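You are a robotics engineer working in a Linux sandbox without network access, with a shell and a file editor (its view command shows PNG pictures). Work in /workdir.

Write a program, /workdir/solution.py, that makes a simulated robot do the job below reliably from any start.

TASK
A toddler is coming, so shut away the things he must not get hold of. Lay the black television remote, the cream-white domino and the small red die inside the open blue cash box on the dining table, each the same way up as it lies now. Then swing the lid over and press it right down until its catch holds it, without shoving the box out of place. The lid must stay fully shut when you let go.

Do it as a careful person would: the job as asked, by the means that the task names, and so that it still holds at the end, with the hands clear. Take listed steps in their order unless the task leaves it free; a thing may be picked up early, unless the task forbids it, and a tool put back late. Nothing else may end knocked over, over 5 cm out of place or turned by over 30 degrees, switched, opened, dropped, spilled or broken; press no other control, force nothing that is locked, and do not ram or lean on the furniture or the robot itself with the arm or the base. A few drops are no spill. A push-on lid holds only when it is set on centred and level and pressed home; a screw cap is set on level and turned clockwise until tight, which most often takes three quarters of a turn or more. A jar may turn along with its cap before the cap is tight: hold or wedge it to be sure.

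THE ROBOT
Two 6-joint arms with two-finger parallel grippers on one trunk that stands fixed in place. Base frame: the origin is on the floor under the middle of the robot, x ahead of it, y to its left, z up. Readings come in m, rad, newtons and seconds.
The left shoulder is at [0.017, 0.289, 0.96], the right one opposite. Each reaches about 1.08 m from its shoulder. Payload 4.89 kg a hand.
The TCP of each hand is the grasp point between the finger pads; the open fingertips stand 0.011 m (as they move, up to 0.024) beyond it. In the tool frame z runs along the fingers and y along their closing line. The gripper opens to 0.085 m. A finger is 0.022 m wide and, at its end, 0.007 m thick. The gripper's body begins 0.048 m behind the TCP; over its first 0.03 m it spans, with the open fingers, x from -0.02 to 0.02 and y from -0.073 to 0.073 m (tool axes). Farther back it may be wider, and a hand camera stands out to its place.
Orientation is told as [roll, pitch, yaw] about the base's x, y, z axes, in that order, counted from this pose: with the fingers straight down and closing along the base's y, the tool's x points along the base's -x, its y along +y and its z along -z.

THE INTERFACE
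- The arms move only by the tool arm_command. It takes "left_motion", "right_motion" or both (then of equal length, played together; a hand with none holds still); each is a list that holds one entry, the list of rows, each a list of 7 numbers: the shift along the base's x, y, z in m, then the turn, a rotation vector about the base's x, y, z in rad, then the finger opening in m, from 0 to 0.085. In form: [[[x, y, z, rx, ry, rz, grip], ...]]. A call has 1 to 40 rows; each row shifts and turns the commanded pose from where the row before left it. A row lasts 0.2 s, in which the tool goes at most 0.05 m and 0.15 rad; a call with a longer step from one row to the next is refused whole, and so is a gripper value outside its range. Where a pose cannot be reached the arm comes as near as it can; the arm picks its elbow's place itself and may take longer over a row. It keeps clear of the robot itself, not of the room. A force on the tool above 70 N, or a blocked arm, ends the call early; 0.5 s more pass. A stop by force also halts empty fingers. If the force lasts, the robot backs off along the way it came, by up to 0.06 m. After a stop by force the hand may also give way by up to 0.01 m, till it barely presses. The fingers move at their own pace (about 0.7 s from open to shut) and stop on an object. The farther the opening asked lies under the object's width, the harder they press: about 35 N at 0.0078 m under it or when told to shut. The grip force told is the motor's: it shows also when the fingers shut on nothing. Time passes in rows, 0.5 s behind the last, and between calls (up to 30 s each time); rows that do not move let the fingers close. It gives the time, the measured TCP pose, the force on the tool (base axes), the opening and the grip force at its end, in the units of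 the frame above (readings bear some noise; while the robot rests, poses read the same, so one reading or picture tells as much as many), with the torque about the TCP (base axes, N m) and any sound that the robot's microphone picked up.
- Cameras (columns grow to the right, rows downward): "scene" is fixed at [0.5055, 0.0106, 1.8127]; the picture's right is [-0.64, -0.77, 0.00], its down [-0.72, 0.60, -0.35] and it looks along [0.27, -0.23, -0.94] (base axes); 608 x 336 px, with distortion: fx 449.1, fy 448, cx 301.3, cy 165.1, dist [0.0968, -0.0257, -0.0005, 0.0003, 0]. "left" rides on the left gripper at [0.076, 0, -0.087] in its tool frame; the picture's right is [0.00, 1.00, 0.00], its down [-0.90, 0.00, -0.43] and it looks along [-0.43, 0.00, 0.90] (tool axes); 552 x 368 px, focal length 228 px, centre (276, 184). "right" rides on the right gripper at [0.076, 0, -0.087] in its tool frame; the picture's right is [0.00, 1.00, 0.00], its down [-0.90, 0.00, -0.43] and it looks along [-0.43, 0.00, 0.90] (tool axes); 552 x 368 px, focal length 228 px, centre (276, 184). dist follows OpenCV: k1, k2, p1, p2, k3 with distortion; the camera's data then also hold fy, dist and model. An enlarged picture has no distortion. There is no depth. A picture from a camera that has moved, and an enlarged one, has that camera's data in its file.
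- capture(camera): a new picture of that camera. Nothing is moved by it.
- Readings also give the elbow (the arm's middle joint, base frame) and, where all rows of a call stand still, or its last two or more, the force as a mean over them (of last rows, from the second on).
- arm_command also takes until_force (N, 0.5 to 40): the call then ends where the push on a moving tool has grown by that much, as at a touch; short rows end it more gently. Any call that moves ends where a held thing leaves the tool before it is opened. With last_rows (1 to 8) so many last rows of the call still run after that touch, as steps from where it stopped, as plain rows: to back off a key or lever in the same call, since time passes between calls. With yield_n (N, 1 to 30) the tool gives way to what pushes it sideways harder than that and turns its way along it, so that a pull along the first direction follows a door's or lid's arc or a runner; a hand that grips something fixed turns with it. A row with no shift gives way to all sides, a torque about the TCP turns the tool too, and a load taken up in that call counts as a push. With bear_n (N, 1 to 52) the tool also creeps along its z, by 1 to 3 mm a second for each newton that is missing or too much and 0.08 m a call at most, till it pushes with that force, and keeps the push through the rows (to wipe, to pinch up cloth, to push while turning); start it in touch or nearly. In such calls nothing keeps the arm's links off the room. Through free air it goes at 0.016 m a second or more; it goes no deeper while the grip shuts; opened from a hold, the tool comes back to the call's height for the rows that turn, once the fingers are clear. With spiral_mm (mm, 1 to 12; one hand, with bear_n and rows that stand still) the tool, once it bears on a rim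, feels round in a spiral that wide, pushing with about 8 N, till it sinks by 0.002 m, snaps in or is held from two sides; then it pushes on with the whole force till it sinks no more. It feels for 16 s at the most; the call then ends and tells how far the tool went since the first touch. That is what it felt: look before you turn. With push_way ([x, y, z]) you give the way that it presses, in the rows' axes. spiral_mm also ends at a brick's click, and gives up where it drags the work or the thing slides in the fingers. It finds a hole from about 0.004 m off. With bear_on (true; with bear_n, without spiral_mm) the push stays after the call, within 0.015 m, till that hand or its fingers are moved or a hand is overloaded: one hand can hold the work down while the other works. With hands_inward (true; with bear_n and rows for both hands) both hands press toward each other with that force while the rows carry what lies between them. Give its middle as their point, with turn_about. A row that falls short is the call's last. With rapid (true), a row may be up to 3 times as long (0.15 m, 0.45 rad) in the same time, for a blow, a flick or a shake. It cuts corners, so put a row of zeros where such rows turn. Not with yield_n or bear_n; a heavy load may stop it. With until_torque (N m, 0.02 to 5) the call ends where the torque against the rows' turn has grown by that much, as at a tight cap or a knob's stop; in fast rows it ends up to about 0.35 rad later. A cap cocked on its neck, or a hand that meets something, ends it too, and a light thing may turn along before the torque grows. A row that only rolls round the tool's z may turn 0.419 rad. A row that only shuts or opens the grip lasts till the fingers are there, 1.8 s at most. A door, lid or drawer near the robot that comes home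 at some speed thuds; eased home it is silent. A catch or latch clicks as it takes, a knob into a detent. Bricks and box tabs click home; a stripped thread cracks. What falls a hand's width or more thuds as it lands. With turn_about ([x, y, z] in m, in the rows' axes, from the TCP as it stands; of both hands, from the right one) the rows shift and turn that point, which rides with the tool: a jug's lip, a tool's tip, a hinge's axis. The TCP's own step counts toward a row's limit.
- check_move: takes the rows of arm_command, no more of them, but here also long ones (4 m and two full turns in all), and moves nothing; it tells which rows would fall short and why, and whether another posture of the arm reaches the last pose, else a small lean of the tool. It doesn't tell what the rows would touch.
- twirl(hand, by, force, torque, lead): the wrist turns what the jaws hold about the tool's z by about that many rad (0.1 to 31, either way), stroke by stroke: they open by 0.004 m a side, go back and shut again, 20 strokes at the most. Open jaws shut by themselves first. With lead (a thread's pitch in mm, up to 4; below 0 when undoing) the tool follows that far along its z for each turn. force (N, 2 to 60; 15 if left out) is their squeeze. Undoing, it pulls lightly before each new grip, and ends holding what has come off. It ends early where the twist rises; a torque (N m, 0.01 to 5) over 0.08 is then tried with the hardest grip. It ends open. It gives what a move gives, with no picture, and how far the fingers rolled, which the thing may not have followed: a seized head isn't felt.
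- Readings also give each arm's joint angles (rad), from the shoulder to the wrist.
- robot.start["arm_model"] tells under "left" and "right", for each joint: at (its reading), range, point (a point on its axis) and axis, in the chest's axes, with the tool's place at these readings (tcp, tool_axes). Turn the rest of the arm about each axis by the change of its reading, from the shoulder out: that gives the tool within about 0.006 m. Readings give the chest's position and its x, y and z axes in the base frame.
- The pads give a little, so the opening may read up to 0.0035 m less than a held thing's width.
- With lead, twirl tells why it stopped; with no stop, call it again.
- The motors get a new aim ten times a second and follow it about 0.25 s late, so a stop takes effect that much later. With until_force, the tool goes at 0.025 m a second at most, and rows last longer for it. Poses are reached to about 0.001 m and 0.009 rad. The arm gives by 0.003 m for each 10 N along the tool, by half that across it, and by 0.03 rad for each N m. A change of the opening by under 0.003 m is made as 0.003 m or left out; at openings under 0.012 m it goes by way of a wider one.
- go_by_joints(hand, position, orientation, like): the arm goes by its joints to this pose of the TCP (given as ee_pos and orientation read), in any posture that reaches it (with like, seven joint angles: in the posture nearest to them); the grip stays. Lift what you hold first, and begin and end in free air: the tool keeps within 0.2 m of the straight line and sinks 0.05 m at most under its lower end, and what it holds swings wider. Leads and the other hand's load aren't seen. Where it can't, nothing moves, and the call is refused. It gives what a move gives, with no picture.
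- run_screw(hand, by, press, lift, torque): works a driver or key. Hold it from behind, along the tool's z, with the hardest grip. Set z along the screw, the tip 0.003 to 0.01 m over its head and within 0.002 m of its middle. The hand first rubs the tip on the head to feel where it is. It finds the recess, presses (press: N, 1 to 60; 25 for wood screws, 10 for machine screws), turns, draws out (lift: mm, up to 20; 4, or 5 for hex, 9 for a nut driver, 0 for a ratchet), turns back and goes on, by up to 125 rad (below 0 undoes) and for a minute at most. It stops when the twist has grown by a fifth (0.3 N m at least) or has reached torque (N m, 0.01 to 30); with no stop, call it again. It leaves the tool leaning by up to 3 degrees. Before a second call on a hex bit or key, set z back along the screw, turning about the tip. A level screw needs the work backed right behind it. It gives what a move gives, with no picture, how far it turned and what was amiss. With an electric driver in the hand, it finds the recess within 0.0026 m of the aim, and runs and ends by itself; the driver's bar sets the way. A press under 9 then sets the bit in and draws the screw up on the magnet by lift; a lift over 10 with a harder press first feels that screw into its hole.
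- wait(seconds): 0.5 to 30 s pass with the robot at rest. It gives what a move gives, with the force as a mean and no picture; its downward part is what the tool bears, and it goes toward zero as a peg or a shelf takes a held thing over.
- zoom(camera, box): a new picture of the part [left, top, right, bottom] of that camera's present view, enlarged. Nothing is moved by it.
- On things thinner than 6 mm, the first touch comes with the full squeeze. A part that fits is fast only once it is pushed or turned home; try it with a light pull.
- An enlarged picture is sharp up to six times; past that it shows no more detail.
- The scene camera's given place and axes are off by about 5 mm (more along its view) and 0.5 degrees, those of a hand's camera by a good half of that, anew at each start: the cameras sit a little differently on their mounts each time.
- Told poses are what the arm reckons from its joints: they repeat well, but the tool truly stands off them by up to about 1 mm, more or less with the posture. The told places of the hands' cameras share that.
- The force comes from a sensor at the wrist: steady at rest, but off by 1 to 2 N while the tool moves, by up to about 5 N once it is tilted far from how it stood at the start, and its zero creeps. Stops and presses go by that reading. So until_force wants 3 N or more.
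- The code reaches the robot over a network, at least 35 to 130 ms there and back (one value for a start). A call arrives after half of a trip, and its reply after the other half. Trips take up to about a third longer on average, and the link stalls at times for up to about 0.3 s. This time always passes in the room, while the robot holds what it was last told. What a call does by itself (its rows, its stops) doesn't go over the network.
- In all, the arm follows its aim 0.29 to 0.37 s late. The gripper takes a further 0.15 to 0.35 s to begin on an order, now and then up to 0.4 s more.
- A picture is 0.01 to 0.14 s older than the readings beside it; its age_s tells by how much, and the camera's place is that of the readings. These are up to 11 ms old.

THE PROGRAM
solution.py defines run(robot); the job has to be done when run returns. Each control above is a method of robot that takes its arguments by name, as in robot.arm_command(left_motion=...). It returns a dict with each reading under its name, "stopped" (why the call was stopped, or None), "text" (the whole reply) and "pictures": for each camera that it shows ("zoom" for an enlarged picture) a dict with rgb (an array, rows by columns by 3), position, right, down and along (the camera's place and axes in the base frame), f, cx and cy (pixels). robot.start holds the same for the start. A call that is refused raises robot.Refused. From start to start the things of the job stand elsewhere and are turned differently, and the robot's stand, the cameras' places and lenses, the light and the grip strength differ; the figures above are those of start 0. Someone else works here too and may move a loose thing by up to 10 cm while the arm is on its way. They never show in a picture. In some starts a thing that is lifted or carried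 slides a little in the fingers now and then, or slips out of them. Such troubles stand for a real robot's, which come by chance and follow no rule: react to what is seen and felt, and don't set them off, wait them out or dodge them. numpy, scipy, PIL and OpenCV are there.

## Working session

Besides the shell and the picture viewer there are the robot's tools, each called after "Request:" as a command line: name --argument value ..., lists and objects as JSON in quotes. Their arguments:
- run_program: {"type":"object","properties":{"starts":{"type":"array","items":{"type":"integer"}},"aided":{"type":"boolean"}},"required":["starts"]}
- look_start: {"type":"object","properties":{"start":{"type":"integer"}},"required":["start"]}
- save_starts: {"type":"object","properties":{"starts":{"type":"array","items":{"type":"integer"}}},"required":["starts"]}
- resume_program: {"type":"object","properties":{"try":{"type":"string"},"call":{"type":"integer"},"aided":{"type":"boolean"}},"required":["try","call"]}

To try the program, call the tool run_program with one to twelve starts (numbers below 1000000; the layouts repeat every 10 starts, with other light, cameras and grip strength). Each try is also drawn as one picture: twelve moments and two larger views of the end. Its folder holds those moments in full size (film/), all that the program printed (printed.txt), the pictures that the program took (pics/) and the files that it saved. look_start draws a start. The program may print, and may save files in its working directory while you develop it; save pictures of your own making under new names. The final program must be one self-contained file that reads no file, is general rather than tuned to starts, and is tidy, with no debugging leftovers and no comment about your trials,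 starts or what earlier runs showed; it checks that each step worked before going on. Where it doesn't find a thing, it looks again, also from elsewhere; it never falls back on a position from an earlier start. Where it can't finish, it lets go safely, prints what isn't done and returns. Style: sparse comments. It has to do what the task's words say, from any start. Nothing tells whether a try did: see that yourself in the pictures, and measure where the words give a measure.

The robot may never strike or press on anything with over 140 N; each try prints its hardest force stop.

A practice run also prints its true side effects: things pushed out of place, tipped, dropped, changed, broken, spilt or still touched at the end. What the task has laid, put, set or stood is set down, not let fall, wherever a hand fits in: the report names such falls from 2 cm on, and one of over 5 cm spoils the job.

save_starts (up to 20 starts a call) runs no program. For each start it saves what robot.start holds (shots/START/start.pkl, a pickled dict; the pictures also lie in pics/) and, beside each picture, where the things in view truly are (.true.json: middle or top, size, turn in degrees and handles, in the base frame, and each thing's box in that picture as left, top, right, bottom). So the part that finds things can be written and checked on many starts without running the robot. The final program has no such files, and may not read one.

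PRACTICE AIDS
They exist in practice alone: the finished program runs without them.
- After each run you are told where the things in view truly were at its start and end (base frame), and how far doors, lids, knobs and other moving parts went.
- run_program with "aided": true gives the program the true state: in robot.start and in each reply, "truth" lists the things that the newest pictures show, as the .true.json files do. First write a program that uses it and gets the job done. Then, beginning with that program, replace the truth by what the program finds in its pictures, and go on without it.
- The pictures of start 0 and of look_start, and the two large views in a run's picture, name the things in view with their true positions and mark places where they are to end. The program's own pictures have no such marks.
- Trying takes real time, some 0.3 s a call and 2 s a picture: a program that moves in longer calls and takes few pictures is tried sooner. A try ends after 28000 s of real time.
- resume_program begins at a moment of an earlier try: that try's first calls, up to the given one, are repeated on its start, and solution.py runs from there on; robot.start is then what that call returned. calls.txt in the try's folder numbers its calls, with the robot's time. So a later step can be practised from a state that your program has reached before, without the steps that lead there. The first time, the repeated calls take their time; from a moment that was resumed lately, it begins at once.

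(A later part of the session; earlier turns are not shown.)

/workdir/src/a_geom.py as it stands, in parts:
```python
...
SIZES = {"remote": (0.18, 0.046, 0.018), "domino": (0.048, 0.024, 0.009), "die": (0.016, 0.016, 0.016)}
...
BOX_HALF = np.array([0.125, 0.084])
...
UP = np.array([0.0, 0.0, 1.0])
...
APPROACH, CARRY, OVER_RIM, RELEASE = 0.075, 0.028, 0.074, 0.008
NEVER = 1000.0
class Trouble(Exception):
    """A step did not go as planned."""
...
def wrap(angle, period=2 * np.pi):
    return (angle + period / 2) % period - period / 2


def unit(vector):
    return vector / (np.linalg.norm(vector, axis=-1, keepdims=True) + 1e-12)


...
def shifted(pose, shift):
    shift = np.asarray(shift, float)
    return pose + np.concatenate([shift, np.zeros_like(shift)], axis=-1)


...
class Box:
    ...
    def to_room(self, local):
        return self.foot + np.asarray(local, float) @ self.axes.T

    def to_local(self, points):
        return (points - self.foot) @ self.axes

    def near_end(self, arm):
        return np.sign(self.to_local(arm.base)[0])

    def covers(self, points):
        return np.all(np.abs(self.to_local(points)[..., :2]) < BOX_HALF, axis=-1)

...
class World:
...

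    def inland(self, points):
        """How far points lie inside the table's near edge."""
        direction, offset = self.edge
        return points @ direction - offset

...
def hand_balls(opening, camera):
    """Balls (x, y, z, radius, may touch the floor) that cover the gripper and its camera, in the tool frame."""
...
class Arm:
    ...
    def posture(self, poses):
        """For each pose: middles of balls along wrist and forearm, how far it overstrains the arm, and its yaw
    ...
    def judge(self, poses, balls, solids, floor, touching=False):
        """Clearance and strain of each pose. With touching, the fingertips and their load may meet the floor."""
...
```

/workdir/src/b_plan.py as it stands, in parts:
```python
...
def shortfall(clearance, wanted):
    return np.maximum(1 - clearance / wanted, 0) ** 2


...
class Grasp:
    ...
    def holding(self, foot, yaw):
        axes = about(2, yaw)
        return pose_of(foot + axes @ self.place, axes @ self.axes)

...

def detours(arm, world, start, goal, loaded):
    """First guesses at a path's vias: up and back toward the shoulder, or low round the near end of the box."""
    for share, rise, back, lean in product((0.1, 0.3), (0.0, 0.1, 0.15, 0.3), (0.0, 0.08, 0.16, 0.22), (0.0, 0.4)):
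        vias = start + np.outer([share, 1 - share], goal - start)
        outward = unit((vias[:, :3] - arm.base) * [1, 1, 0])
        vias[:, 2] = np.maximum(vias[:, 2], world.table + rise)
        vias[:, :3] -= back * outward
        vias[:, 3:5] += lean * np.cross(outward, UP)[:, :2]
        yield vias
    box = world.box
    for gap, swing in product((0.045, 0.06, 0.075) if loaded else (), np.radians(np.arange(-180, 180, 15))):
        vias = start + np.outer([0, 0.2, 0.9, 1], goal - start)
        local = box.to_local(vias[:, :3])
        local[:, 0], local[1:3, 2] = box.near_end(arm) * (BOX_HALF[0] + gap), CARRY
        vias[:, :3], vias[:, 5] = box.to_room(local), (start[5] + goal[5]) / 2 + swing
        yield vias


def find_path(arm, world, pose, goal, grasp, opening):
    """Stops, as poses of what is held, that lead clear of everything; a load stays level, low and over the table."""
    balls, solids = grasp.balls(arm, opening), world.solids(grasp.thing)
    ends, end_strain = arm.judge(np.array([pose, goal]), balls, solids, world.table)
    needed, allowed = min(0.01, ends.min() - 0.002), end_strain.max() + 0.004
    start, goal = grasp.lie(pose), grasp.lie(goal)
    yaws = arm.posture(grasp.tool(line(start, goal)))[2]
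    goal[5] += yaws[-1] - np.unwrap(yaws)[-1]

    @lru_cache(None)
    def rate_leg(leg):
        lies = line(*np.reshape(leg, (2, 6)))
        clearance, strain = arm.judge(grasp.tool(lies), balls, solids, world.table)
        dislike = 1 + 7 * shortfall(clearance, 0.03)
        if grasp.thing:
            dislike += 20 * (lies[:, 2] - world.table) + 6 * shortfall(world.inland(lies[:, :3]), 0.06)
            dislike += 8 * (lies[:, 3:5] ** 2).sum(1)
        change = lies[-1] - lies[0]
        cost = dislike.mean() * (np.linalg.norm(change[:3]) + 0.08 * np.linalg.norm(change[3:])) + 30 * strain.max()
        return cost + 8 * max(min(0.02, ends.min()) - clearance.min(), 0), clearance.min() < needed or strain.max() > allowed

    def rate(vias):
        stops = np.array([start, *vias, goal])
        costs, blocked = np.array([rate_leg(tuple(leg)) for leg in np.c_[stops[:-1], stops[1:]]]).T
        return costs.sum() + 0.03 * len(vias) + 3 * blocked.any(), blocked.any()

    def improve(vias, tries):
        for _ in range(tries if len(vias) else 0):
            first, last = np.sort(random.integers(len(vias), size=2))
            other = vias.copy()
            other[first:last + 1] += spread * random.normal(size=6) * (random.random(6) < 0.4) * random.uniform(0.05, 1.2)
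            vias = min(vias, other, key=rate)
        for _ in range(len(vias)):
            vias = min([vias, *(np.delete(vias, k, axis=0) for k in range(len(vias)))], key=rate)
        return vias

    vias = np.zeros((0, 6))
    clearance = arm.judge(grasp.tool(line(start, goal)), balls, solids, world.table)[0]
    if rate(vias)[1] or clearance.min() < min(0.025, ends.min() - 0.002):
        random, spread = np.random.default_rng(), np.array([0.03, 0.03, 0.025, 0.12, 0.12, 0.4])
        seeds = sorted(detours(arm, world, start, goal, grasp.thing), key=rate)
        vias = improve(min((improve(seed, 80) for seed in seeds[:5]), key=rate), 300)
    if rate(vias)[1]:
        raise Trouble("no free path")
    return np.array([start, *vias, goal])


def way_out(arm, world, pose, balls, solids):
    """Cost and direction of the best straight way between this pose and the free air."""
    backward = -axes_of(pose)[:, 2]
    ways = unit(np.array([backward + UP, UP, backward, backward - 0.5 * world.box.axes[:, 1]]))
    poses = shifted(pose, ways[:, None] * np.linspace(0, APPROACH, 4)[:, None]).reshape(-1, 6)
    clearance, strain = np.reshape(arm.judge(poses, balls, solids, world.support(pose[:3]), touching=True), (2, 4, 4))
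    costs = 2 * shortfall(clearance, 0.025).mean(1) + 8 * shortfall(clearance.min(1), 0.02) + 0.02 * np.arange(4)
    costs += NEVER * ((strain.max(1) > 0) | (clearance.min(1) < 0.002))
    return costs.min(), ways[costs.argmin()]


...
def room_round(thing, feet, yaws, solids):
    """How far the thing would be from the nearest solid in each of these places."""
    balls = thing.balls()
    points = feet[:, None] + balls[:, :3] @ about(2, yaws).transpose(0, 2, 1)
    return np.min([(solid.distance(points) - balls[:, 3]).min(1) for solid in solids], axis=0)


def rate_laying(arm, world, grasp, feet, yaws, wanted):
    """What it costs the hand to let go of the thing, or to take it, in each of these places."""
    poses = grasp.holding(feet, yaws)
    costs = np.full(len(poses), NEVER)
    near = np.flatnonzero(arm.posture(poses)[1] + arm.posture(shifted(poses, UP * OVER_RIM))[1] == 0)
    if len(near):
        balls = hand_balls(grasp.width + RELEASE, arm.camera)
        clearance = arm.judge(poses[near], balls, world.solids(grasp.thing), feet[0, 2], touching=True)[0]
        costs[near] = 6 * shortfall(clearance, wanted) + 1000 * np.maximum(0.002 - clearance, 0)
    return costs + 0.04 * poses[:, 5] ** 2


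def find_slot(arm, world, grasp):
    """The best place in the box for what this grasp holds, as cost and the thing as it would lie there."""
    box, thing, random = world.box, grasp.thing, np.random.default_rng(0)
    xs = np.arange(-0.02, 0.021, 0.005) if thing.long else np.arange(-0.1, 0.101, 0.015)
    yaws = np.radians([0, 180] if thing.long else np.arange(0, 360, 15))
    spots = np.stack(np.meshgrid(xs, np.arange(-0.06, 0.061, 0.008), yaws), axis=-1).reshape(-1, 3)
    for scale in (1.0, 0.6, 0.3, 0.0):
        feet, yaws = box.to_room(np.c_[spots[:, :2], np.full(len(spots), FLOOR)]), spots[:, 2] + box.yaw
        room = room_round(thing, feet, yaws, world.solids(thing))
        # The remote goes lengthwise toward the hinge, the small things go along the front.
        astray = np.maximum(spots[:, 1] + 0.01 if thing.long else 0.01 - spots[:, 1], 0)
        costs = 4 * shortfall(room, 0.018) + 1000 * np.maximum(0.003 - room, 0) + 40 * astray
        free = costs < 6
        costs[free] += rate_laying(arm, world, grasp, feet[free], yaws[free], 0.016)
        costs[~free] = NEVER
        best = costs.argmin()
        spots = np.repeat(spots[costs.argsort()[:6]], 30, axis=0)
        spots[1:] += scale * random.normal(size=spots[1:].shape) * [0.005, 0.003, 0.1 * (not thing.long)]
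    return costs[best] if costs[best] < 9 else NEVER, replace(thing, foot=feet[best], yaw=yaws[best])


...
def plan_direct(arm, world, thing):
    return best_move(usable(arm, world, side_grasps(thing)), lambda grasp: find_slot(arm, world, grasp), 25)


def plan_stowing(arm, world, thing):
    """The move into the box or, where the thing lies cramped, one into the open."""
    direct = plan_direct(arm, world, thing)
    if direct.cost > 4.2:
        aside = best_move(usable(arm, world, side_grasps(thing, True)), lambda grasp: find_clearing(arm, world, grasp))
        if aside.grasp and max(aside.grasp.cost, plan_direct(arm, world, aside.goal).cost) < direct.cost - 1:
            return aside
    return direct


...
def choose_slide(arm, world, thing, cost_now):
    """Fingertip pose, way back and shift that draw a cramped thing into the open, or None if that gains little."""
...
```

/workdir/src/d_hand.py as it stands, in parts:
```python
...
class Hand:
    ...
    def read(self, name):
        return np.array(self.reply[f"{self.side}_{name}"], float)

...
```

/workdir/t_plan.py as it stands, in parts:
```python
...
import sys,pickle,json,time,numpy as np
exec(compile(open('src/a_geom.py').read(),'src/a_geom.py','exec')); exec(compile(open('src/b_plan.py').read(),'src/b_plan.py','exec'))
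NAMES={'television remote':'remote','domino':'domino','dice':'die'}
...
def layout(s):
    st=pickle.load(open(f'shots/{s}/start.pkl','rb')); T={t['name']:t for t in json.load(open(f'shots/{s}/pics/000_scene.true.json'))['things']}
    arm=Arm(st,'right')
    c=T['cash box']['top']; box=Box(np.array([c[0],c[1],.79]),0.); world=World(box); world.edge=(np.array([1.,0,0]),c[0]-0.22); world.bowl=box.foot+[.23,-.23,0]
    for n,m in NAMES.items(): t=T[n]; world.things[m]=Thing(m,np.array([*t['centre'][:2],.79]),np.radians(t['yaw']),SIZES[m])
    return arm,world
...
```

```bash
cd /workdir && python - <<'EOF'
s=open('src/b_plan.py').read()
s=s.replace('''            dislike += 20 * (lies[:, 2] - world.table) + 6 * shortfall(world.inland(lies[:, :3]), 0.06)
            dislike += 8 * (lies[:, 3:5] ** 2).sum(1)''','''            height = lies[:, 2] - world.table
            dislike += 20 * height + 100 * np.maximum(height - OVER_RIM - 0.01, 0) + 8 * (lies[:, 3:5] ** 2).sum(1)
            dislike += 6 * shortfall(world.inland(lies[:, :3]), 0.06)''')
s=s.replace("+ 3 * blocked.any(), blocked.any()","+ 8 * blocked.any(), blocked.any()")
s=s.replace('''    costs = np.full(len(poses), NEVER)
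    near = np.flatnonzero(arm.posture(poses)[1] + arm.posture(shifted(poses, UP * OVER_RIM))[1] == 0)
    if len(near):
        balls = hand_balls(grasp.width + RELEASE, arm.camera)
        clearance = arm.judge(poses[near], balls, world.solids(grasp.thing), feet[0, 2], touching=True)[0]
        costs[near] = 6 * shortfall(clearance, wanted) + 1000 * np.maximum(0.002 - clearance, 0)
''','''    above, costs = shifted(poses, UP * OVER_RIM), np.full(len(poses), NEVER)
    near = np.flatnonzero(arm.posture(poses)[1] + arm.posture(above)[1] == 0)
    if len(near):
        balls, solids = hand_balls(grasp.width + RELEASE, arm.camera), world.solids(grasp.thing)
        low, high = (arm.judge(p[near], balls, solids, feet[0, 2], touching=True)[0] for p in (poses, above))
        clearance = np.minimum(low, high - 0.004)
        costs[near] = 6 * shortfall(clearance, wanted) + 1000 * np.maximum(0.002 - clearance, 0)
''')
s=s.replace('''        # The remote goes lengthwise toward the hinge, the small things go along the front.
        astray = np.maximum(spots[:, 1] + 0.01 if thing.long else 0.01 - spots[:, 1], 0)
        costs = 4 * shortfall(room, 0.018) + 1000 * np.maximum(0.003 - room, 0) + 40 * astray
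''','''        costs = 4 * shortfall(room, 0.018) + 1000 * np.maximum(0.003 - room, 0)
        # The remote goes lengthwise toward the hinge, which leaves the others a strip along the front.
        if thing.long or not world.stowed("remote"):
            costs += 40 * np.maximum(spots[:, 1] + 0.01 if thing.long else 0.035 - spots[:, 1], 0)
''')
s=s.replace("lambda grasp: find_slot(arm, world, grasp), 25)","lambda grasp: find_slot(arm, world, grasp), 100)")
open('src/b_plan.py','w').write(s)
s=open('src/a_geom.py').read()
s=s.replace('''    def inland(self, points):''','''    def stowed(self, name):
        return name in self.things and self.box.covers(self.things[name].foot)

    def inland(self, points):''')
open('src/a_geom.py','w').write(s)
EOF
(python t_plan.py 0 > v/p0.txt 2>&1 &) ; python t_plan.py 1 > v/p1.txt 2>&1; sleep 5; cat v/p0.txt v/p1.txt
```

```text
0 remote [-0.05 -0.22] w46 o64 cost 1.0 1.3 [30. -4. 82.] c0.036 box [-0.014 -0.006] [ -0. -30.  -0.] c0.014 | n5 c0.015 s0.000 zmax0.082 zmean0.069 high0.40 len0.51 in0.036 lean6 t 1.3 1.6
0 domino [-0.14 -0.14] w24 o41 cost 1.6 3.6 [ 47.  37. -52.] c0.017 ASIDE [ 0.06 -0.42] [  58.  -16. -105.] c0.016 | n2 c0.027 s0.000 zmax0.028 zmean0.028 high0.00 len0.29 in0.110 lean0 t 2.0 0.0
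0 domino [ 0.06 -0.42] w48 o66 cost 0.0 1.0 [ -3. -10. -15.] c0.043 box [-0.049  0.045] [-10.  -0. -90.] c0.010 | n5 c0.023 s0.000 zmax0.084 zmean0.053 high0.37 len0.67 in0.049 lean4 t 1.2 1.6
0 die [-0.07 -0.35] w16 o34 cost 0.6 1.8 [ 38.  13. -71.] c0.031 box [-0.059 -0.056] [-40.   0.  90.] c0.009 | n5 c0.021 s0.000 zmax0.078 zmean0.066 high0.41 len0.47 in0.050 lean8 t 1.3 1.6
2 remote [-0.14 -0.34] w46 o64 cost 1.8 2.0 [ 21.  21. 135.] c0.038 box [-0.011 -0.005] [ -0. -30.  -0.] c0.015 | n4 c0.013 s0.000 zmax0.085 zmean0.073 high0.49 len0.53 in0.036 lean10 t 2.5 1.6
2 domino NONE
2 die [ 0.1  -0.42] w16 o34 cost 0.1 0.8 [ -6.  -8. -40.] c0.035 box [-0.066  0.044] [-10.  -0. -90.] c0.011 | n5 c0.023 s0.000 zmax0.081 zmean0.046 high0.13 len0.71 in0.050 lean2 t 1.0 1.6
4 remote [-0.03 -0.28] w46 o64 cost 1.8 2.0 [-14. -27. -27.] c0.017 box [-0.011 -0.005] [ -0. -30.  -0.] c0.015 | n4 c0.014 s0.000 zmax0.256 zmean0.170 high0.55 len0.57 in0.120 lean7 t 1.8 1.4
4 domino [-0.14 -0.16] w48 o66 cost 0.2 0.7 [ 19. -13.  56.] c0.027 ASIDE [-0.09 -0.3 ] [ 16. -16.  45.] c0.037 | n2 c0.025 s0.000 zmax0.028 zmean0.028 high0.00 len0.15 in0.078 lean0 t 2.2 0.0
4 domino [-0.09 -0.3 ] w48 o66 cost 0.1 3.8 [ 7. -7. 45.] c0.043 box [-0.055  0.044] [-10.  -1. -82.] c0.005 | n3 c0.021 s0.000 zmax0.078 zmean0.063 high0.32 len0.42 in0.038 lean7 t 1.3 1.3
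4 die [ 0.05 -0.37] w16 o34 cost 0.1 2.2 [  5.   0. -89.] c0.036 box [-0.069 -0.05 ] [  5.  -0. -91.] c0.008 | n5 c0.020 s0.000 zmax0.078 zmean0.042 high0.13 len0.58 in0.036 lean10 t 1.0 1.5
6 remote [-0.05 -0.42] w46 o64 cost 0.9 1.2 [ -2. -30.  -4.] c0.020 box [-0.011 -0.005] [ -0. -30.  -0.] c0.015 | n5 c0.015 s0.000 zmax0.090 zmean0.073 high0.52 len0.63 in0.038 lean11 t 0.8 1.6
6 domino [-0.14 -0.32] w48 o66 cost 0.0 2.2 [-1. 10.  4.] c0.043 box [-0.051  0.043] [-10.  -1.  96.] c0.009 | n5 c0.020 s0.000 zmax0.079 zmean0.049 high0.18 len0.47 in0.042 lean13 t 1.0 1.4
6 die [-0.04 -0.17] w16 o34 cost 0.9 2.5 [  42.  -17. -112.] c0.019 box [-0.055 -0.056] [-45.  -4.  95.] c0.008 | n4 c0.014 s0.000 zmax0.079 zmean0.061 high0.26 len0.38 in0.026 lean42 t 0.6 1.3
8 remote [ 0.03 -0.32] w46 o64 cost 1.1 1.4 [ 30.   5. 100.] c0.038 box [-0.014 -0.007] [ -0. -30.  -0.] c0.014 | n4 c0.015 s0.000 zmax0.089 zmean0.069 high0.49 len0.61 in0.033 lean12 t 1.8 1.5
8 domino [-0.09 -0.27] w48 o66 cost 0.0 1.0 [  2. -10.  12.] c0.043 box [-0.049  0.044] [-10.   0. -90.] c0.010 | n5 c0.024 s0.000 zmax0.078 zmean0.059 high0.22 len0.41 in0.049 lean2 t 1.4 1.4
8 die [-0.18 -0.27] w16 o34 cost 0.6 1.9 [ 36.  18. -64.] c0.031 box [-0.061 -0.056] [-40.   0.  90.] c0.009 | n6 c0.021 s0.000 zmax0.079 zmean0.070 high0.38 len0.40 in0.044 lean10 t 1.2 1.5
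1 remote [ 0.   -0.29] w46 o64 cost 0.0 0.6 [  0.  -0. -53.] c0.038 ASIDE [-0.03 -0.42] [  0.  -0. -45.] c0.042 | n2 c0.026 s0.000 zmax0.028 zmean0.028 high0.00 len0.14 in0.190 lean0 t 4.1 0.0
1 remote [-0.03 -0.42] w46 o64 cost 1.6 1.8 [-21. -21. -45.] c0.030 box [-0.011 -0.005] [  0. -30.   0.] c0.015 | n4 c0.011 s0.000 zmax0.240 zmean0.160 high0.56 len0.59 in0.185 lean2 t 2.1 1.5
1 domino [-0.01 -0.14] w24 o41 cost 0.7 1.2 [37.  3. 95.] c0.026 ASIDE [-0.06 -0.33] [ 36. -10.  75.] c0.030 | n2 c0.027 s0.000 zmax0.028 zmean0.028 high0.00 len0.18 in0.160 lean0 t 2.0 0.0
1 domino [-0.06 -0.33] w48 o66 cost 0.0 3.6 [ -3. -10. -15.] c0.043 box [-0.054  0.044] [-10.  -1. -82.] c0.005 | n4 c0.021 s0.000 zmax0.082 zmean0.063 high0.34 len0.47 in0.040 lean4 t 1.3 1.3
1 die [-0.13 -0.17] w16 o34 cost 0.8 2.9 [ 43.  14. -72.] c0.020 box [-0.053 -0.056] [-44.  -8. 100.] c0.007 | n4 c0.016 s0.000 zmax0.080 zmean0.071 high0.27 len0.30 in0.025 lean40 t 0.6 1.3
3 remote [-0.04 -0.34] w46 o64 cost 1.6 1.8 [29. -8. 75.] c0.038 box [-0.011 -0.005] [  0. -30.   0.] c0.015 | n4 c0.015 s0.000 zmax0.083 zmean0.072 high0.52 len0.60 in0.034 lean5 t 2.4 1.5
3 domino [-0.18 -0.26] w48 o66 cost 0.3 3.9 [  -7.    8. -139.] c0.029 box [-0.054  0.044] [-10.  -1. -82.] c0.005 | n5 c0.020 s0.000 zmax0.081 zmean0.064 high0.29 len0.39 in0.040 lean6 t 1.0 1.5
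3 die [ 0.07 -0.32] w16 o34 cost 0.0 2.8 [ 0. -0. 10.] c0.020 box [-0.072 -0.055] [  0.  -0. -89.] c0.005 | n5 c0.022 s0.000 zmax0.078 zmean0.042 high0.14 len0.54 in0.045 lean9 t 0.5 1.4
5 remote [-0.13 -0.26] w46 o64 cost 1.5 2.1 [-2. 30.  4.] c0.025 box [-0.011 -0.005] [ -0. -30. 180.] c0.015 | n6 c0.017 s0.000 zmax0.085 zmean0.077 high0.50 len0.53 in0.037 lean25 t 1.4 1.6
5 domino [-0.1  -0.34] w48 o66 cost 0.1 3.6 [ -8.  -7. -49.] c0.031 box [-0.054  0.044] [-10.  -1. -82.] c0.005 | n5 c0.024 s0.000 zmax0.079 zmean0.058 high0.30 len0.47 in0.050 lean3 t 1.5 1.5
5 die [-0.08 -0.4 ] w16 o34 cost 0.0 2.2 [-1.  5. 17.] c0.041 box [-0.069 -0.05 ] [  5.  -0. -91.] c0.007 | n5 c0.022 s0.000 zmax0.079 zmean0.047 high0.16 len0.48 in0.044 lean12 t 1.1 1.5
7 remote [-0.14 -0.2 ] w46 o64 cost 1.1 1.5 [ 28.  11. 111.] c0.038 box [-0.014 -0.007] [  0. -30.   0.] c0.013 | n5 c0.013 s0.000 zmax0.090 zmean0.076 high0.34 len0.37 in0.044 lean13 t 1.4 1.4
7 domino [ 0.01 -0.16] w48 o66 cost 0.8 1.3 [ 29.   6. 102.] c0.020 ASIDE [-0.03 -0.3 ] [29. -8. 75.] c0.034 | n2 c0.018 s0.000 zmax0.028 zmean0.028 high0.00 len0.13 in0.190 lean0 t 1.9 0.0
7 domino [-0.03 -0.3 ] w48 o66 cost 0.1 1.1 [-10.   3.  75.] c0.043 box [-0.049  0.044] [-10.   0.  90.] c0.010 | n4 c0.022 s0.000 zmax0.078 zmean0.055 high0.29 len0.51 in0.040 lean14 t 1.2 1.3
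7 die [-0.16 -0.4 ] w16 o34 cost 0.6 1.9 [-14.  38.  20.] c0.031 box [-0.059 -0.056] [-40.  -0.  90.] c0.009 | n5 c0.020 s0.000 zmax0.080 zmean0.060 high0.32 len0.47 in0.050 lean4 t 1.3 1.5
9 remote [-0.06 -0.34] w46 o64 cost 1.0 1.3 [30. -2. 86.] c0.038 box [-0.014 -0.006] [ -0. -30.  -0.] c0.014 | n5 c0.012 s0.000 zmax0.084 zmean0.073 high0.49 len0.56 in0.041 lean13 t 1.8 1.5
9 domino [ 0.04 -0.17] w24 o41 cost 1.5 2.2 [  51.  -13. -104.] c0.017 ASIDE [-0.09 -0.3 ] [ 51.  14. -75.] c0.021 | n2 c0.022 s0.000 zmax0.028 zmean0.028 high0.00 len0.17 in0.130 lean0 t 2.1 0.0
9 domino [-0.09 -0.3 ] w48 o66 cost 0.0 1.0 [-3. 10. 15.] c0.043 box [-0.046  0.044] [-10.  -0.  90.] c0.011 | n4 c0.019 s0.000 zmax0.081 zmean0.053 high0.24 len0.46 in0.031 lean12 t 1.4 1.3
9 die [ 0.03 -0.39] w16 o34 cost 0.8 1.9 [-37. -15. 112.] c0.027 box [-0.058 -0.056] [-40.   0.  90.] c0.009 | n4 c0.017 s0.000 zmax0.083 zmean0.053 high0.30 len0.57 in0.044 lean7 t 1.0 1.4
```

```bash
cd /workdir && python - <<'EOF'
s=open('src/b_plan.py').read()
a=s.index('def detours'); b=s.index('def find_path')
s=s[:a]+'''def arches(arm, world, start, goal):
    """First guesses at a path's vias: up and back toward the shoulder."""
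    for share, rise, back, lean in product((0.1, 0.3), (0.0, 0.1, 0.15, 0.3), (0.0, 0.08, 0.16, 0.22), (0.0, 0.4)):
        vias = start + np.outer([share, 1 - share], goal - start)
        outward = unit((vias[:, :3] - arm.base) * [1, 1, 0])
        vias[:, 2] = np.maximum(vias[:, 2], world.table + rise)
        vias[:, :3] -= back * outward
        vias[:, 3:5] += lean * np.cross(outward, UP)[:, :2]
        yield vias


def detours(arm, box, start, goal):
    """First guesses for a load: low, round the near end of the box."""
    for gap, height, swing in product((0.05, 0.07), (CARRY, OVER_RIM), np.radians(np.arange(-180, 180, 15))):
        vias = start + np.outer([0, 0.2, 0.9, 1], goal - start)
        local = box.to_local(vias[:, :3])
        local[:, 0], local[1:3, 2] = box.near_end(arm) * (BOX_HALF[0] + gap), height
        vias[:, :3], vias[:, 5] = box.to_room(local), (start[5] + goal[5]) / 2 + swing
        yield vias


'''+s[b:]
a=s.index('        change = lies[-1] - lies[0]'); b=s.index('def way_out')
s=s[:a]+'''        change = lies[-1] - lies[0]
        cost = dislike.mean() * (np.linalg.norm(change[:3]) + 0.08 * np.linalg.norm(change[3:]))
        return cost + 60 * (strain.max() + max(min(0.02, ends.min()) - clearance.min(), 0)), clearance.min(), strain.max()

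    def legs(vias):
        stops = np.array([start, *vias, goal])
        return np.array([rate_leg(tuple(leg)) for leg in np.c_[stops[:-1], stops[1:]]]).T

    def rate(vias):
        return legs(vias)[0].sum() + 0.03 * len(vias)

    def rank(vias, wanted=0.01):
        _, clearance, strain = legs(vias)
        return clearance.min() < min(wanted, ends.min() - 0.002) or strain.max() > end_strain.max() + 0.004, rate(vias)

    def improve(vias, tries, key):
        for _ in range(tries if len(vias) else 0):
            first, last = np.sort(random.integers(len(vias), size=2))
            other = vias.copy()
            other[first:last + 1] += spread * random.normal(size=6) * (random.random(6) < 0.4) * random.uniform(0.05, 1.2)
            vias = min(vias, other, key=key)
        return vias

    vias, random, spread = np.zeros((0, 6)), np.random.default_rng(), np.array([0.03, 0.03, 0.025, 0.12, 0.12, 0.4])
    if rank(vias, 0.025)[0]:
        seeds = sorted(arches(arm, world, start, goal), key=rate)[:4]
        if grasp.thing:
            seeds[2:] = sorted(detours(arm, world.box, start, goal), key=rate)[:5]
        vias = improve(min((improve(seed, 130, rate) for seed in seeds), key=rank), 400, rank)
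        for _ in range(len(vias)):
            vias = min([vias, *(np.delete(vias, k, axis=0) for k in range(len(vias)))], key=rank)
    if rank(vias)[0]:
        raise Trouble("no free path")
    return np.array([start, *vias, goal])


'''+s[b:]
s=s.replace("    needed, allowed = min(0.01, ends.min() - 0.002), end_strain.max() + 0.004\n","")
s=s.replace("direct.cost > 4.2","direct.cost > 5").replace("< direct.cost - 1:","< direct.cost - 1.5:")
open('src/b_plan.py','w').write(s)
EOF
(python t_plan.py 0 > v/p0.txt 2>&1 &) ; python t_plan.py 1 > v/p1.txt 2>&1; sleep 5; cat v/p0.txt v/p1.txt
```

```text
0 remote [-0.05 -0.22] w46 o64 cost 1.0 1.3 [30. -4. 82.] c0.036 box [-0.014 -0.006] [ -0. -30.  -0.] c0.014 | n6 c0.018 s0.000 zmax0.085 zmean0.072 high0.41 len0.52 in0.029 lean6 t 1.2 2.5
0 domino [-0.14 -0.14] w24 o41 cost 1.6 3.6 [ 47.  37. -52.] c0.017 ASIDE [ 0.06 -0.42] [  58.  -16. -105.] c0.016 | n2 c0.027 s0.000 zmax0.028 zmean0.028 high0.00 len0.29 in0.110 lean0 t 2.0 0.0
0 domino [ 0.06 -0.42] w48 o66 cost 0.0 1.0 [ -3. -10. -15.] c0.043 box [-0.049  0.045] [-10.  -0. -90.] c0.010 | n5 c0.023 s0.000 zmax0.083 zmean0.055 high0.38 len0.64 in0.050 lean3 t 1.2 2.6
0 die [-0.07 -0.35] w16 o34 cost 0.6 1.8 [ 38.  13. -71.] c0.031 box [-0.059 -0.056] [-40.   0.  90.] c0.009 | n6 c0.021 s0.000 zmax0.080 zmean0.059 high0.36 len0.49 in0.053 lean6 t 1.3 2.6
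2 remote [-0.14 -0.34] w46 o64 cost 1.8 2.0 [ 21.  21. 135.] c0.038 box [-0.011 -0.005] [ -0. -30.  -0.] c0.015 | n4 c0.016 s0.000 zmax0.096 zmean0.067 high0.38 len0.52 in0.028 lean8 t 2.6 2.5
2 domino NONE
2 die [ 0.1  -0.42] w16 o34 cost 0.1 0.8 [ -6.  -8. -40.] c0.035 box [-0.066  0.044] [-10.  -0. -90.] c0.011 | n4 c0.021 s0.000 zmax0.079 zmean0.054 high0.29 len0.63 in0.035 lean6 t 1.0 2.5
4 remote [-0.03 -0.28] w46 o64 cost 1.8 2.0 [-14. -27. -27.] c0.017 box [-0.011 -0.005] [ -0. -30.  -0.] c0.015 | n6 c0.020 s0.000 zmax0.088 zmean0.074 high0.55 len0.62 in0.036 lean8 t 1.9 2.6
4 domino [-0.14 -0.16] w48 o66 cost 0.2 0.7 [ 19. -13.  56.] c0.027 ASIDE [-0.09 -0.3 ] [ 16. -16.  45.] c0.037 | n2 c0.025 s0.000 zmax0.028 zmean0.028 high0.00 len0.15 in0.078 lean0 t 2.2 0.0
4 domino [-0.09 -0.3 ] w48 o66 cost 0.1 3.8 [ 7. -7. 45.] c0.043 box [-0.055  0.044] [-10.  -1. -82.] c0.005 | n4 c0.024 s0.000 zmax0.083 zmean0.058 high0.24 len0.43 in0.047 lean5 t 1.3 2.2
4 die [ 0.05 -0.37] w16 o34 cost 0.1 2.2 [  5.   0. -89.] c0.036 box [-0.069 -0.05 ] [  5.  -0. -91.] c0.008 | n5 c0.020 s0.000 zmax0.078 zmean0.041 high0.15 len0.58 in0.040 lean9 t 1.0 2.4
6 remote [-0.05 -0.42] w46 o64 cost 0.9 1.2 [ -2. -30.  -4.] c0.020 box [-0.011 -0.005] [ -0. -30.  -0.] c0.015 | n6 c0.020 s0.000 zmax0.094 zmean0.074 high0.51 len0.63 in0.026 lean11 t 0.7 2.6
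6 domino [-0.14 -0.32] w48 o66 cost 0.0 2.2 [-1. 10.  4.] c0.043 box [-0.051  0.043] [-10.  -1.  96.] c0.009 | n5 c0.021 s0.000 zmax0.079 zmean0.055 high0.22 len0.45 in0.041 lean14 t 1.1 2.5
6 die [-0.04 -0.17] w16 o34 cost 0.9 2.5 [  42.  -17. -112.] c0.019 box [-0.055 -0.056] [-45.  -4.  95.] c0.008 | n4 c0.019 s0.000 zmax0.084 zmean0.071 high0.34 len0.40 in0.014 lean33 t 0.6 2.3
8 remote [ 0.03 -0.32] w46 o64 cost 1.1 1.4 [ 30.   5. 100.] c0.038 box [-0.014 -0.007] [ -0. -30.  -0.] c0.014 | n6 c0.020 s0.000 zmax0.085 zmean0.069 high0.49 len0.65 in0.029 lean11 t 1.8 2.6
8 domino [-0.09 -0.27] w48 o66 cost 0.0 1.0 [  2. -10.  12.] c0.043 box [-0.049  0.044] [-10.   0. -90.] c0.010 | n4 c0.023 s0.000 zmax0.080 zmean0.062 high0.25 len0.39 in0.053 lean5 t 1.4 2.2
8 die [-0.18 -0.27] w16 o34 cost 0.6 1.9 [ 36.  18. -64.] c0.031 box [-0.061 -0.056] [-40.   0.  90.] c0.009 | n6 c0.022 s0.000 zmax0.083 zmean0.068 high0.36 len0.40 in0.044 lean11 t 1.2 2.5
1 remote [ 0.   -0.29] w46 o64 cost 0.0 0.6 [  0.  -0. -53.] c0.038 ASIDE [-0.03 -0.42] [  0.  -0. -45.] c0.042 | n2 c0.026 s0.000 zmax0.028 zmean0.028 high0.00 len0.14 in0.190 lean0 t 3.9 0.0
1 remote [-0.03 -0.42] w46 o64 cost 1.6 1.8 [-21. -21. -45.] c0.030 box [-0.011 -0.005] [  0. -30.   0.] c0.015 | n5 c0.020 s0.000 zmax0.087 zmean0.074 high0.62 len0.69 in0.026 lean11 t 2.0 2.7
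1 domino [-0.01 -0.14] w24 o41 cost 0.7 1.2 [37.  3. 95.] c0.026 ASIDE [-0.06 -0.33] [ 36. -10.  75.] c0.030 | n2 c0.027 s0.000 zmax0.028 zmean0.028 high0.00 len0.18 in0.160 lean0 t 1.9 0.0
1 domino [-0.06 -0.33] w48 o66 cost 0.0 3.6 [ -3. -10. -15.] c0.043 box [-0.054  0.044] [-10.  -1. -82.] c0.005 | n4 c0.023 s0.000 zmax0.080 zmean0.060 high0.30 len0.46 in0.049 lean2 t 1.3 2.4
1 die [-0.13 -0.17] w16 o34 cost 0.8 2.9 [ 43.  14. -72.] c0.020 box [-0.053 -0.056] [-44.  -8. 100.] c0.007 | n4 c0.020 s0.000 zmax0.086 zmean0.075 high0.29 len0.32 in0.028 lean41 t 0.6 2.4
3 remote [-0.04 -0.34] w46 o64 cost 1.6 1.8 [29. -8. 75.] c0.038 box [-0.011 -0.005] [  0. -30.   0.] c0.015 | n5 c0.019 s0.000 zmax0.085 zmean0.072 high0.53 len0.62 in0.031 lean6 t 2.4 2.6
3 domino [-0.18 -0.26] w48 o66 cost 0.3 3.9 [  -7.    8. -139.] c0.029 box [-0.054  0.044] [-10.  -1. -82.] c0.005 | n6 c0.020 s0.000 zmax0.081 zmean0.064 high0.33 len0.39 in0.040 lean7 t 1.1 2.4
3 die [ 0.07 -0.32] w16 o34 cost 0.0 2.8 [ 0. -0. 10.] c0.020 box [-0.072 -0.055] [  0.  -0. -89.] c0.005 | n6 c0.023 s0.000 zmax0.078 zmean0.045 high0.13 len0.53 in0.048 lean9 t 0.5 2.3
5 remote [-0.13 -0.26] w46 o64 cost 1.5 2.1 [-2. 30.  4.] c0.025 box [-0.011 -0.005] [ -0. -30. 180.] c0.015 | n6 c0.020 s0.000 zmax0.088 zmean0.079 high0.53 len0.56 in0.025 lean33 t 1.4 2.6
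5 domino [-0.1  -0.34] w48 o66 cost 0.1 3.6 [ -8.  -7. -49.] c0.031 box [-0.054  0.044] [-10.  -1. -82.] c0.005 | n4 c0.022 s0.000 zmax0.080 zmean0.059 high0.29 len0.47 in0.049 lean5 t 1.4 2.3
5 die [-0.08 -0.4 ] w16 o34 cost 0.0 2.2 [-1.  5. 17.] c0.041 box [-0.069 -0.05 ] [  5.  -0. -91.] c0.007 | n5 c0.021 s0.000 zmax0.078 zmean0.045 high0.16 len0.50 in0.039 lean9 t 1.0 2.3
7 remote [-0.14 -0.2 ] w46 o64 cost 1.1 1.5 [ 28.  11. 111.] c0.038 box [-0.014 -0.007] [  0. -30.   0.] c0.013 | n4 c0.020 s0.000 zmax0.091 zmean0.077 high0.36 len0.38 in0.026 lean9 t 1.4 2.4
7 domino [ 0.01 -0.16] w48 o66 cost 0.8 1.3 [ 29.   6. 102.] c0.020 ASIDE [-0.03 -0.3 ] [29. -8. 75.] c0.034 | n2 c0.018 s0.000 zmax0.028 zmean0.028 high0.00 len0.13 in0.190 lean0 t 1.9 0.0
7 domino [-0.03 -0.3 ] w48 o66 cost 0.1 1.1 [-10.   3.  75.] c0.043 box [-0.049  0.044] [-10.   0.  90.] c0.010 | n4 c0.020 s0.000 zmax0.080 zmean0.066 high0.38 len0.49 in0.039 lean20 t 1.2 2.3
7 die [-0.16 -0.4 ] w16 o34 cost 0.6 1.9 [-14.  38.  20.] c0.031 box [-0.059 -0.056] [-40.  -0.  90.] c0.009 | n6 c0.024 s0.000 zmax0.079 zmean0.067 high0.40 len0.46 in0.050 lean5 t 1.3 2.5
9 remote [-0.06 -0.34] w46 o64 cost 1.0 1.3 [30. -2. 86.] c0.038 box [-0.014 -0.006] [ -0. -30.  -0.] c0.014 | n6 c0.021 s0.000 zmax0.091 zmean0.071 high0.44 len0.57 in0.031 lean8 t 1.8 2.6
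9 domino [ 0.04 -0.17] w24 o41 cost 1.5 2.2 [  51.  -13. -104.] c0.017 ASIDE [-0.09 -0.3 ] [ 51.  14. -75.] c0.021 | n2 c0.022 s0.000 zmax0.028 zmean0.028 high0.00 len0.17 in0.130 lean0 t 2.2 0.0
9 domino [-0.09 -0.3 ] w48 o66 cost 0.0 1.0 [-3. 10. 15.] c0.043 box [-0.046  0.044] [-10.  -0.  90.] c0.011 | n6 c0.022 s0.000 zmax0.078 zmean0.046 high0.16 len0.50 in0.031 lean12 t 1.4 2.4
9 die [ 0.03 -0.39] w16 o34 cost 0.8 1.9 [-37. -15. 112.] c0.027 box [-0.058 -0.056] [-40.   0.  90.] c0.009 | n4 c0.020 s0.000 zmax0.078 zmean0.053 high0.29 len0.56 in0.047 lean7 t 1.0 2.3
```

```bash
cd /workdir && cat > t_mc.py <<'EOF'
from t_plan import *
rng=np.random.default_rng(int(sys.argv[1])); import collections; C=collections.Counter()
for s in range(int(sys.argv[1]),10,2):
    arm,world=layout(s)
    for n in SIZES:
        th0=world.things[n]
        for k in range(5):
            while True:
                a=rng.uniform(0,6.28); th=replace(th0,foot=th0.foot+(k>0)*rng.uniform(0.04,0.1)*np.array([np.cos(a),np.sin(a),0]),yaw=th0.yaw+(k>0)*rng.normal()*0.3)
                if k==0 or room_round(th,th.foot[None],np.array([th.yaw]),world.solids(th))[0]>0.005 and world.inland(th.foot)>0.02 and not world.box.covers(th.foot): break
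            world.things[n]=th; mv=plan_stowing(arm,world,th)
            kind='none' if mv.grasp is None else 'direct' if world.box.covers(mv.goal.foot) else 'aside'
            C[n,kind]+=1
            if kind=='none' or mv.grasp.cost>3.5 or mv.cost>5:
                sl=choose_slide(arm,world,th,min(mv.cost,50))
                c=mv.grasp and arm.judge(mv.grasp.holding(th.foot,th.yaw+mv.grasp.skew)[None],hand_balls(mv.grasp.opening,arm.camera),world.solids(th),.79,True)[0][0].round(3)
                print(s,n,k,world.box.to_local(th.foot)[:2].round(3),round(np.degrees(wrap(th.yaw,th.period))),kind,mv.grasp and round(mv.grasp.cost,1),round(mv.cost,1),'c',c,'slide',sl and sl[2].round(2),flush=True)
        world.things[n]=th0
        mv=plan_direct(arm,world,replace(th0,foot=world.box.to_room([-0.05,-0.42,0]),yaw=0.)); world.things[n]=mv.goal
print(sorted(C.items()))
EOF
(python t_mc.py 0 > v/p0.txt 2>&1 &) ; python t_mc.py 1 > v/p1.txt 2>&1; sleep 20; cat v/p0.txt v/p1.txt
```

```text
0 remote 1 [ 0.042 -0.214] 88 aside 4.8 8.0 c 0.012 slide [-0.05 -0.05  0.  ]
2 domino 0 [ 0.063 -0.172] -87 none None 1000.0 c None slide [-0.07 -0.07  0.  ]
2 domino 3 [ 0.101 -0.19 ] -76 aside 9.6 10.2 c 0.002 slide None
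4 remote 4 [ 0.008 -0.225] -21 aside 2.1 5.1 c 0.013 slide [-0.05 -0.05  0.  ]
4 domino 2 [-0.069 -0.118] -33 none None 1000.0 c None slide [-0.  -0.1  0. ]
1 domino 1 [ 0.073 -0.161] -88 none None 1000.0 c None slide [-0.07 -0.07  0.  ]
1 die 2 [-0.048 -0.122] 34 aside 3.7 4.5 c 0.011 slide [-0.  -0.1  0. ]
3 domino 4 [-0.189 -0.19 ] -88 aside 3.6 4.0 c 0.007 slide None
5 remote 1 [-0.086 -0.21 ] -8 aside 3.3 6.1 c 0.011 slide [ 0.09 -0.04  0.  ]
5 remote 2 [-0.112 -0.2  ] -10 direct 3.8 5.9 c 0.019 slide [ 0.02 -0.04  0.  ]
5 remote 3 [-0.158 -0.186] 13 aside 5.7 8.6 c 0.006 slide [ 0.05 -0.05  0.  ]
Traceback (most recent call last):
  File "/workdir/t_mc.py", line 11, in <module>
    world.things[n]=th; mv=plan_stowing(arm,world,th)
                           ~~~~~~~~~~~~^^^^^^^^^^^^^^
  File "src/b_plan.py", line 266, in plan_stowing
    direct = plan_direct(arm, world, thing)
  File "src/b_plan.py", line 261, in plan_direct
    return best_move(usable(arm, world, side_grasps(thing)), lambda grasp: find_slot(arm, world, grasp), 100)
                     ~~~~~~^^^^^^^^^^^^^^^^^^^^^^^^^^^^^^^^
  File "src/b_plan.py", line 177, in usable
    cost, way = way_out(arm, world, pose, grasp.balls(arm, grasp.opening), world.solids(grasp.thing))
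                                                                           ~~~~~~~~~~~~^^^^^^^^^^^^^
  File "src/a_geom.py", line 201, in solids
    things = [thing.solid() for thing in self.things.values() if not without or thing.name != without.name]
                                                                                ^^^^^^^^^^
AttributeError: 'NoneType' object has no attribute 'name'
```

```bash
cd /workdir && for d in runs/00[3-6]*; do echo == $d; tail -12 $d/printed.txt | cut -c1-250; done; grep -h -A4 "^press" runs/00[89]*/printed.txt | cut -c1-160 | head -40; grep -i "fell\|fall\|dropped" runs/008_start24/printed.txt | cut -c1-300
```

```text
== runs/003_start1
left_elbow: [0.0909, 0.4079, 1.3838]
right_ee_pos: [0.8006, -0.05, 1.1184]
right_orientation: [-0.005, -0.169, 0.0]
right_ft_force: [0.6, -0.6, 0.1]
right_moment: [0.1, 0.07, 0.01]
right_grip_width: 0.0852
right_grasp_force: 0.0
right_joint angles: [0.318, 0.777, 0.0, 0.595, 1.531, 1.628, 0.312]
right_elbow: [0.341, -0.3199, 1.263]
right joints allow a turn about the tool's z of: [2.618, -3.316]
chest position: [-0.0, -0.0001, 0.9599]
chest axes: [[1.0, 0.0002, 0.0], [-0.0002, 1.0, 0.0], [0.0, 0.0, 1.0]]
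== runs/004_start1
3 [0.8199, 0.0301, 0.8991] [-0.6, -1.4, 13.9] None [-0.0] []
4 [0.8199, 0.0301, 0.899] [-1.2, -2.0, 16.9] None [-0.0] []
5 [0.8198, 0.0301, 0.899] [-1.9, -2.4, 19.9] None [-0.0] []
6 [0.8198, 0.03, 0.899] [-2.6, -2.8, 23.2] None [-0.0] []
7 [0.8198, 0.03, 0.899] [-2.9, -3.3, 26.1] None [-0.0] []
8 [0.8197, 0.03, 0.899] [-3.6, -3.6, 29.3] None [-0.0] []
9 [0.8197, 0.03, 0.8989] [-4.2, -4.0, 32.3] None [-0.0] []
10 [0.8197, 0.03, 0.8989] [-4.5, -4.5, 35.4] None [-0.0] []
11 [0.8197, 0.03, 0.8989] [-5.2, -5.0, 38.6] None [-0.0] []
12 [0.8196, 0.03, 0.8989] [-5.4, -5.1, 41.9] None [-0.0] []
13 [0.8196, 0.03, 0.8989] [-6.0, -5.5, 45.1] None [-0.0] []
end [0.8007, 0.0004, 0.9717] [0.6, -0.5, -0.1] None [-0.0] []
== runs/005_start1
[{'name': 'cash box', 'top': [0.88, -0.03, 0.794], 'size': [0.229, 0.147], 'yaw': 180.0}, {'name': 'cash box', 'centre': [0.88, -0.03, 0.816], 'size': [0.25, 0.168, 0.053], 'yaw': 180.0, 'tilt': 0, 'foot_top_z': [0.79, 0.843]}]
table True (array([0.8072, 0.1503, 0.7933]), array([ 1.6, -0.3,  0.4]))
floor True (array([ 0.8271, -0.019 ,  0.7972]), array([1.1, 0. , 0.4]))
front True (array([0.8275, 0.038 , 0.8315]), array([ 0.7, -1.5, -0.3])) [{'name': 'cash box', 'top': [0.88, -0.03, 0.794], 'size': [0.229, 0.147], 'yaw': 180.0}, {'name': 'cash box', 'centre': [0.88, -0.03, 0.817], 'size': [0.25, 0.168, 0.053], 'yaw'
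back True (array([ 0.8278, -0.0973,  0.8324]), array([ 0.4,  0.7, -0.6])) [{'name': 'cash box', 'top': [0.88, -0.03, 0.794], 'size': [0.229, 0.147], 'yaw': 180.0}, {'name': 'cash box', 'centre': [0.88, -0.03, 0.817], 'size': [0.25, 0.168, 0.053], 'ya
near True (array([ 0.7732, -0.0206,  0.8319]), array([ 1.2, -0.3, -0.6])) [{'name': 'cash box', 'centre': [0.88, -0.03, 0.817], 'size': [0.25, 0.168, 0.053], 'yaw': -180.0, 'tilt': 0, 'foot_top_z': [0.79, 0.843]}, {'name': 'glass bowl', 'centre': [1.
rim True (array([0.8266, 0.0505, 0.8461]), array([0.5, 0. , 0.4])) [{'name': 'cash box', 'top': [0.88, -0.03, 0.794], 'size': [0.229, 0.147], 'yaw': -180.0}, {'name': 'cash box', 'centre': [0.88, -0.03, 0.817], 'size': [0.25, 0.168, 0.053], 'yaw': -1
[{'name': 'glass bowl', 'centre': [1.11, -0.26, 0.874], 'size': [0.252, 0.246, 0.168], 'yaw': 180.0, 'tilt': 0, 'foot_top_z': [0.79, 0.958]}]
[{'name': 'glass bowl', 'centre': [1.11, -0.26, 0.874], 'size': [0.252, 0.246, 0.168], 'yaw': 180.0, 'tilt': 0, 'foot_top_z': [0.79, 0.958]}]
== runs/006_start2
True [-0.00005145 -0.0003048   0.00037821]
None [0.4 0.6 2.8] [-0.03025145 -0.0000048   0.00007821] [([0.949, -0.452, 0.798], -130.0, 0)]
None [-0.7  0.2  1.1] [-0.06055145 -0.0002048   0.00037821] [([0.921, -0.452, 0.798], -130.0, 0)]
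[([0.921, -0.452, 0.798], -130.0, 0)]
(0.016, np.float64(0.0), 0) [ 0.921      -0.452       0.81765398  0.         -0.         -0.17453293]
[([0.921, -0.452, 0.798], -130.0, 0)]
0.0218 [([0.921, -0.452, 0.798], -129.0, 0)] -100.00000000000001
0.0218 [([0.921, -0.452, 0.798], -129.0, 0)]
(0.048, np.float64(-0.17453292519943295), 0) [ 0.88126723 -0.25192133  0.81489352  0.08193825 -0.15410343  0.48869219]
[([0.883, -0.251, 0.794], 93.0, 0)]
0.0538 [([0.883, -0.252, 0.795], 93.0, 0)] 118.00000000000001
0.0538 [([0.883, -0.251, 0.795], 93.0, 0)]
press [ 0.877 -0.018  0.898  0.    -0.175  0.   ]
  path 1 t 0.0 clear 0.032 strain 0.000 maxz 0.962 minx 0.795
  lid -0.0
True 0.00014099660484812038
None 0.0 [-0.3  0.2  4.8]  ["right joints allow a turn about the tool's z of"]
--
press [ 0.876  0.034  0.898  0.045 -0.169  0.262]
  path 1 t 0.0 clear 0.032 strain 0.003 maxz 0.961 minx 0.780
  lid -0.0
True -0.0002590033951519466
None -0.0003 [-0.2  0.1  5.3]  ["right joints allow a turn about the tool's z of"]
--
press [ 0.876  0.034  0.898  0.045 -0.169  0.262]
  path 1 t 0.0 clear 0.032 strain 0.003 maxz 0.961 minx 0.779
  lid -0.0
True -0.00045900339515192456
None -0.0006 [-0.8 -0.7  5.2]  ["right joints allow a turn about the tool's z of"]
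--
press [ 0.876  0.034  0.898  0.045 -0.169  0.262]
  path 1 t 0.0 clear 0.032 strain 0.003 maxz 0.961 minx 0.780
  lid -0.0
True 0.00024099660484810936
None 0.0002 [ 0.2 -0.7  5. ] ress of base, trunk or arm so far: 49 N ["right joints allow a turn about the tool's z of", 'hardest press of base, trunk or arm so
--
press [ 0.876  0.034  0.898  0.045 -0.169  0.262]
  path 1 t 0.0 clear 0.032 strain 0.003 maxz 0.961 minx 0.780
  lid -0.0
True 0.00044099660484808734
None 0.0003 [ 0.2 -0.1  5.6]  ["right joints allow a turn about the tool's z of"]
--
press [ 0.926 -0.066  0.898  0.045 -0.169  0.262]
  lid -0.0
True -0.0002590033951519466
[-0.6 -0.9 23.3] None
-0.0 187.5
--
press [ 0.877 -0.018  0.898  0.    -0.175  0.   ]
  lid -0.0
True 4.099660484813139e-05
[-2.1 -1.3 24.9] None
  TROUBLE the arm fell short of its aim 0.0566 122.6 [ 0.832 -0.082  0.888 -0.356  0.013 -1.569] 7]
```

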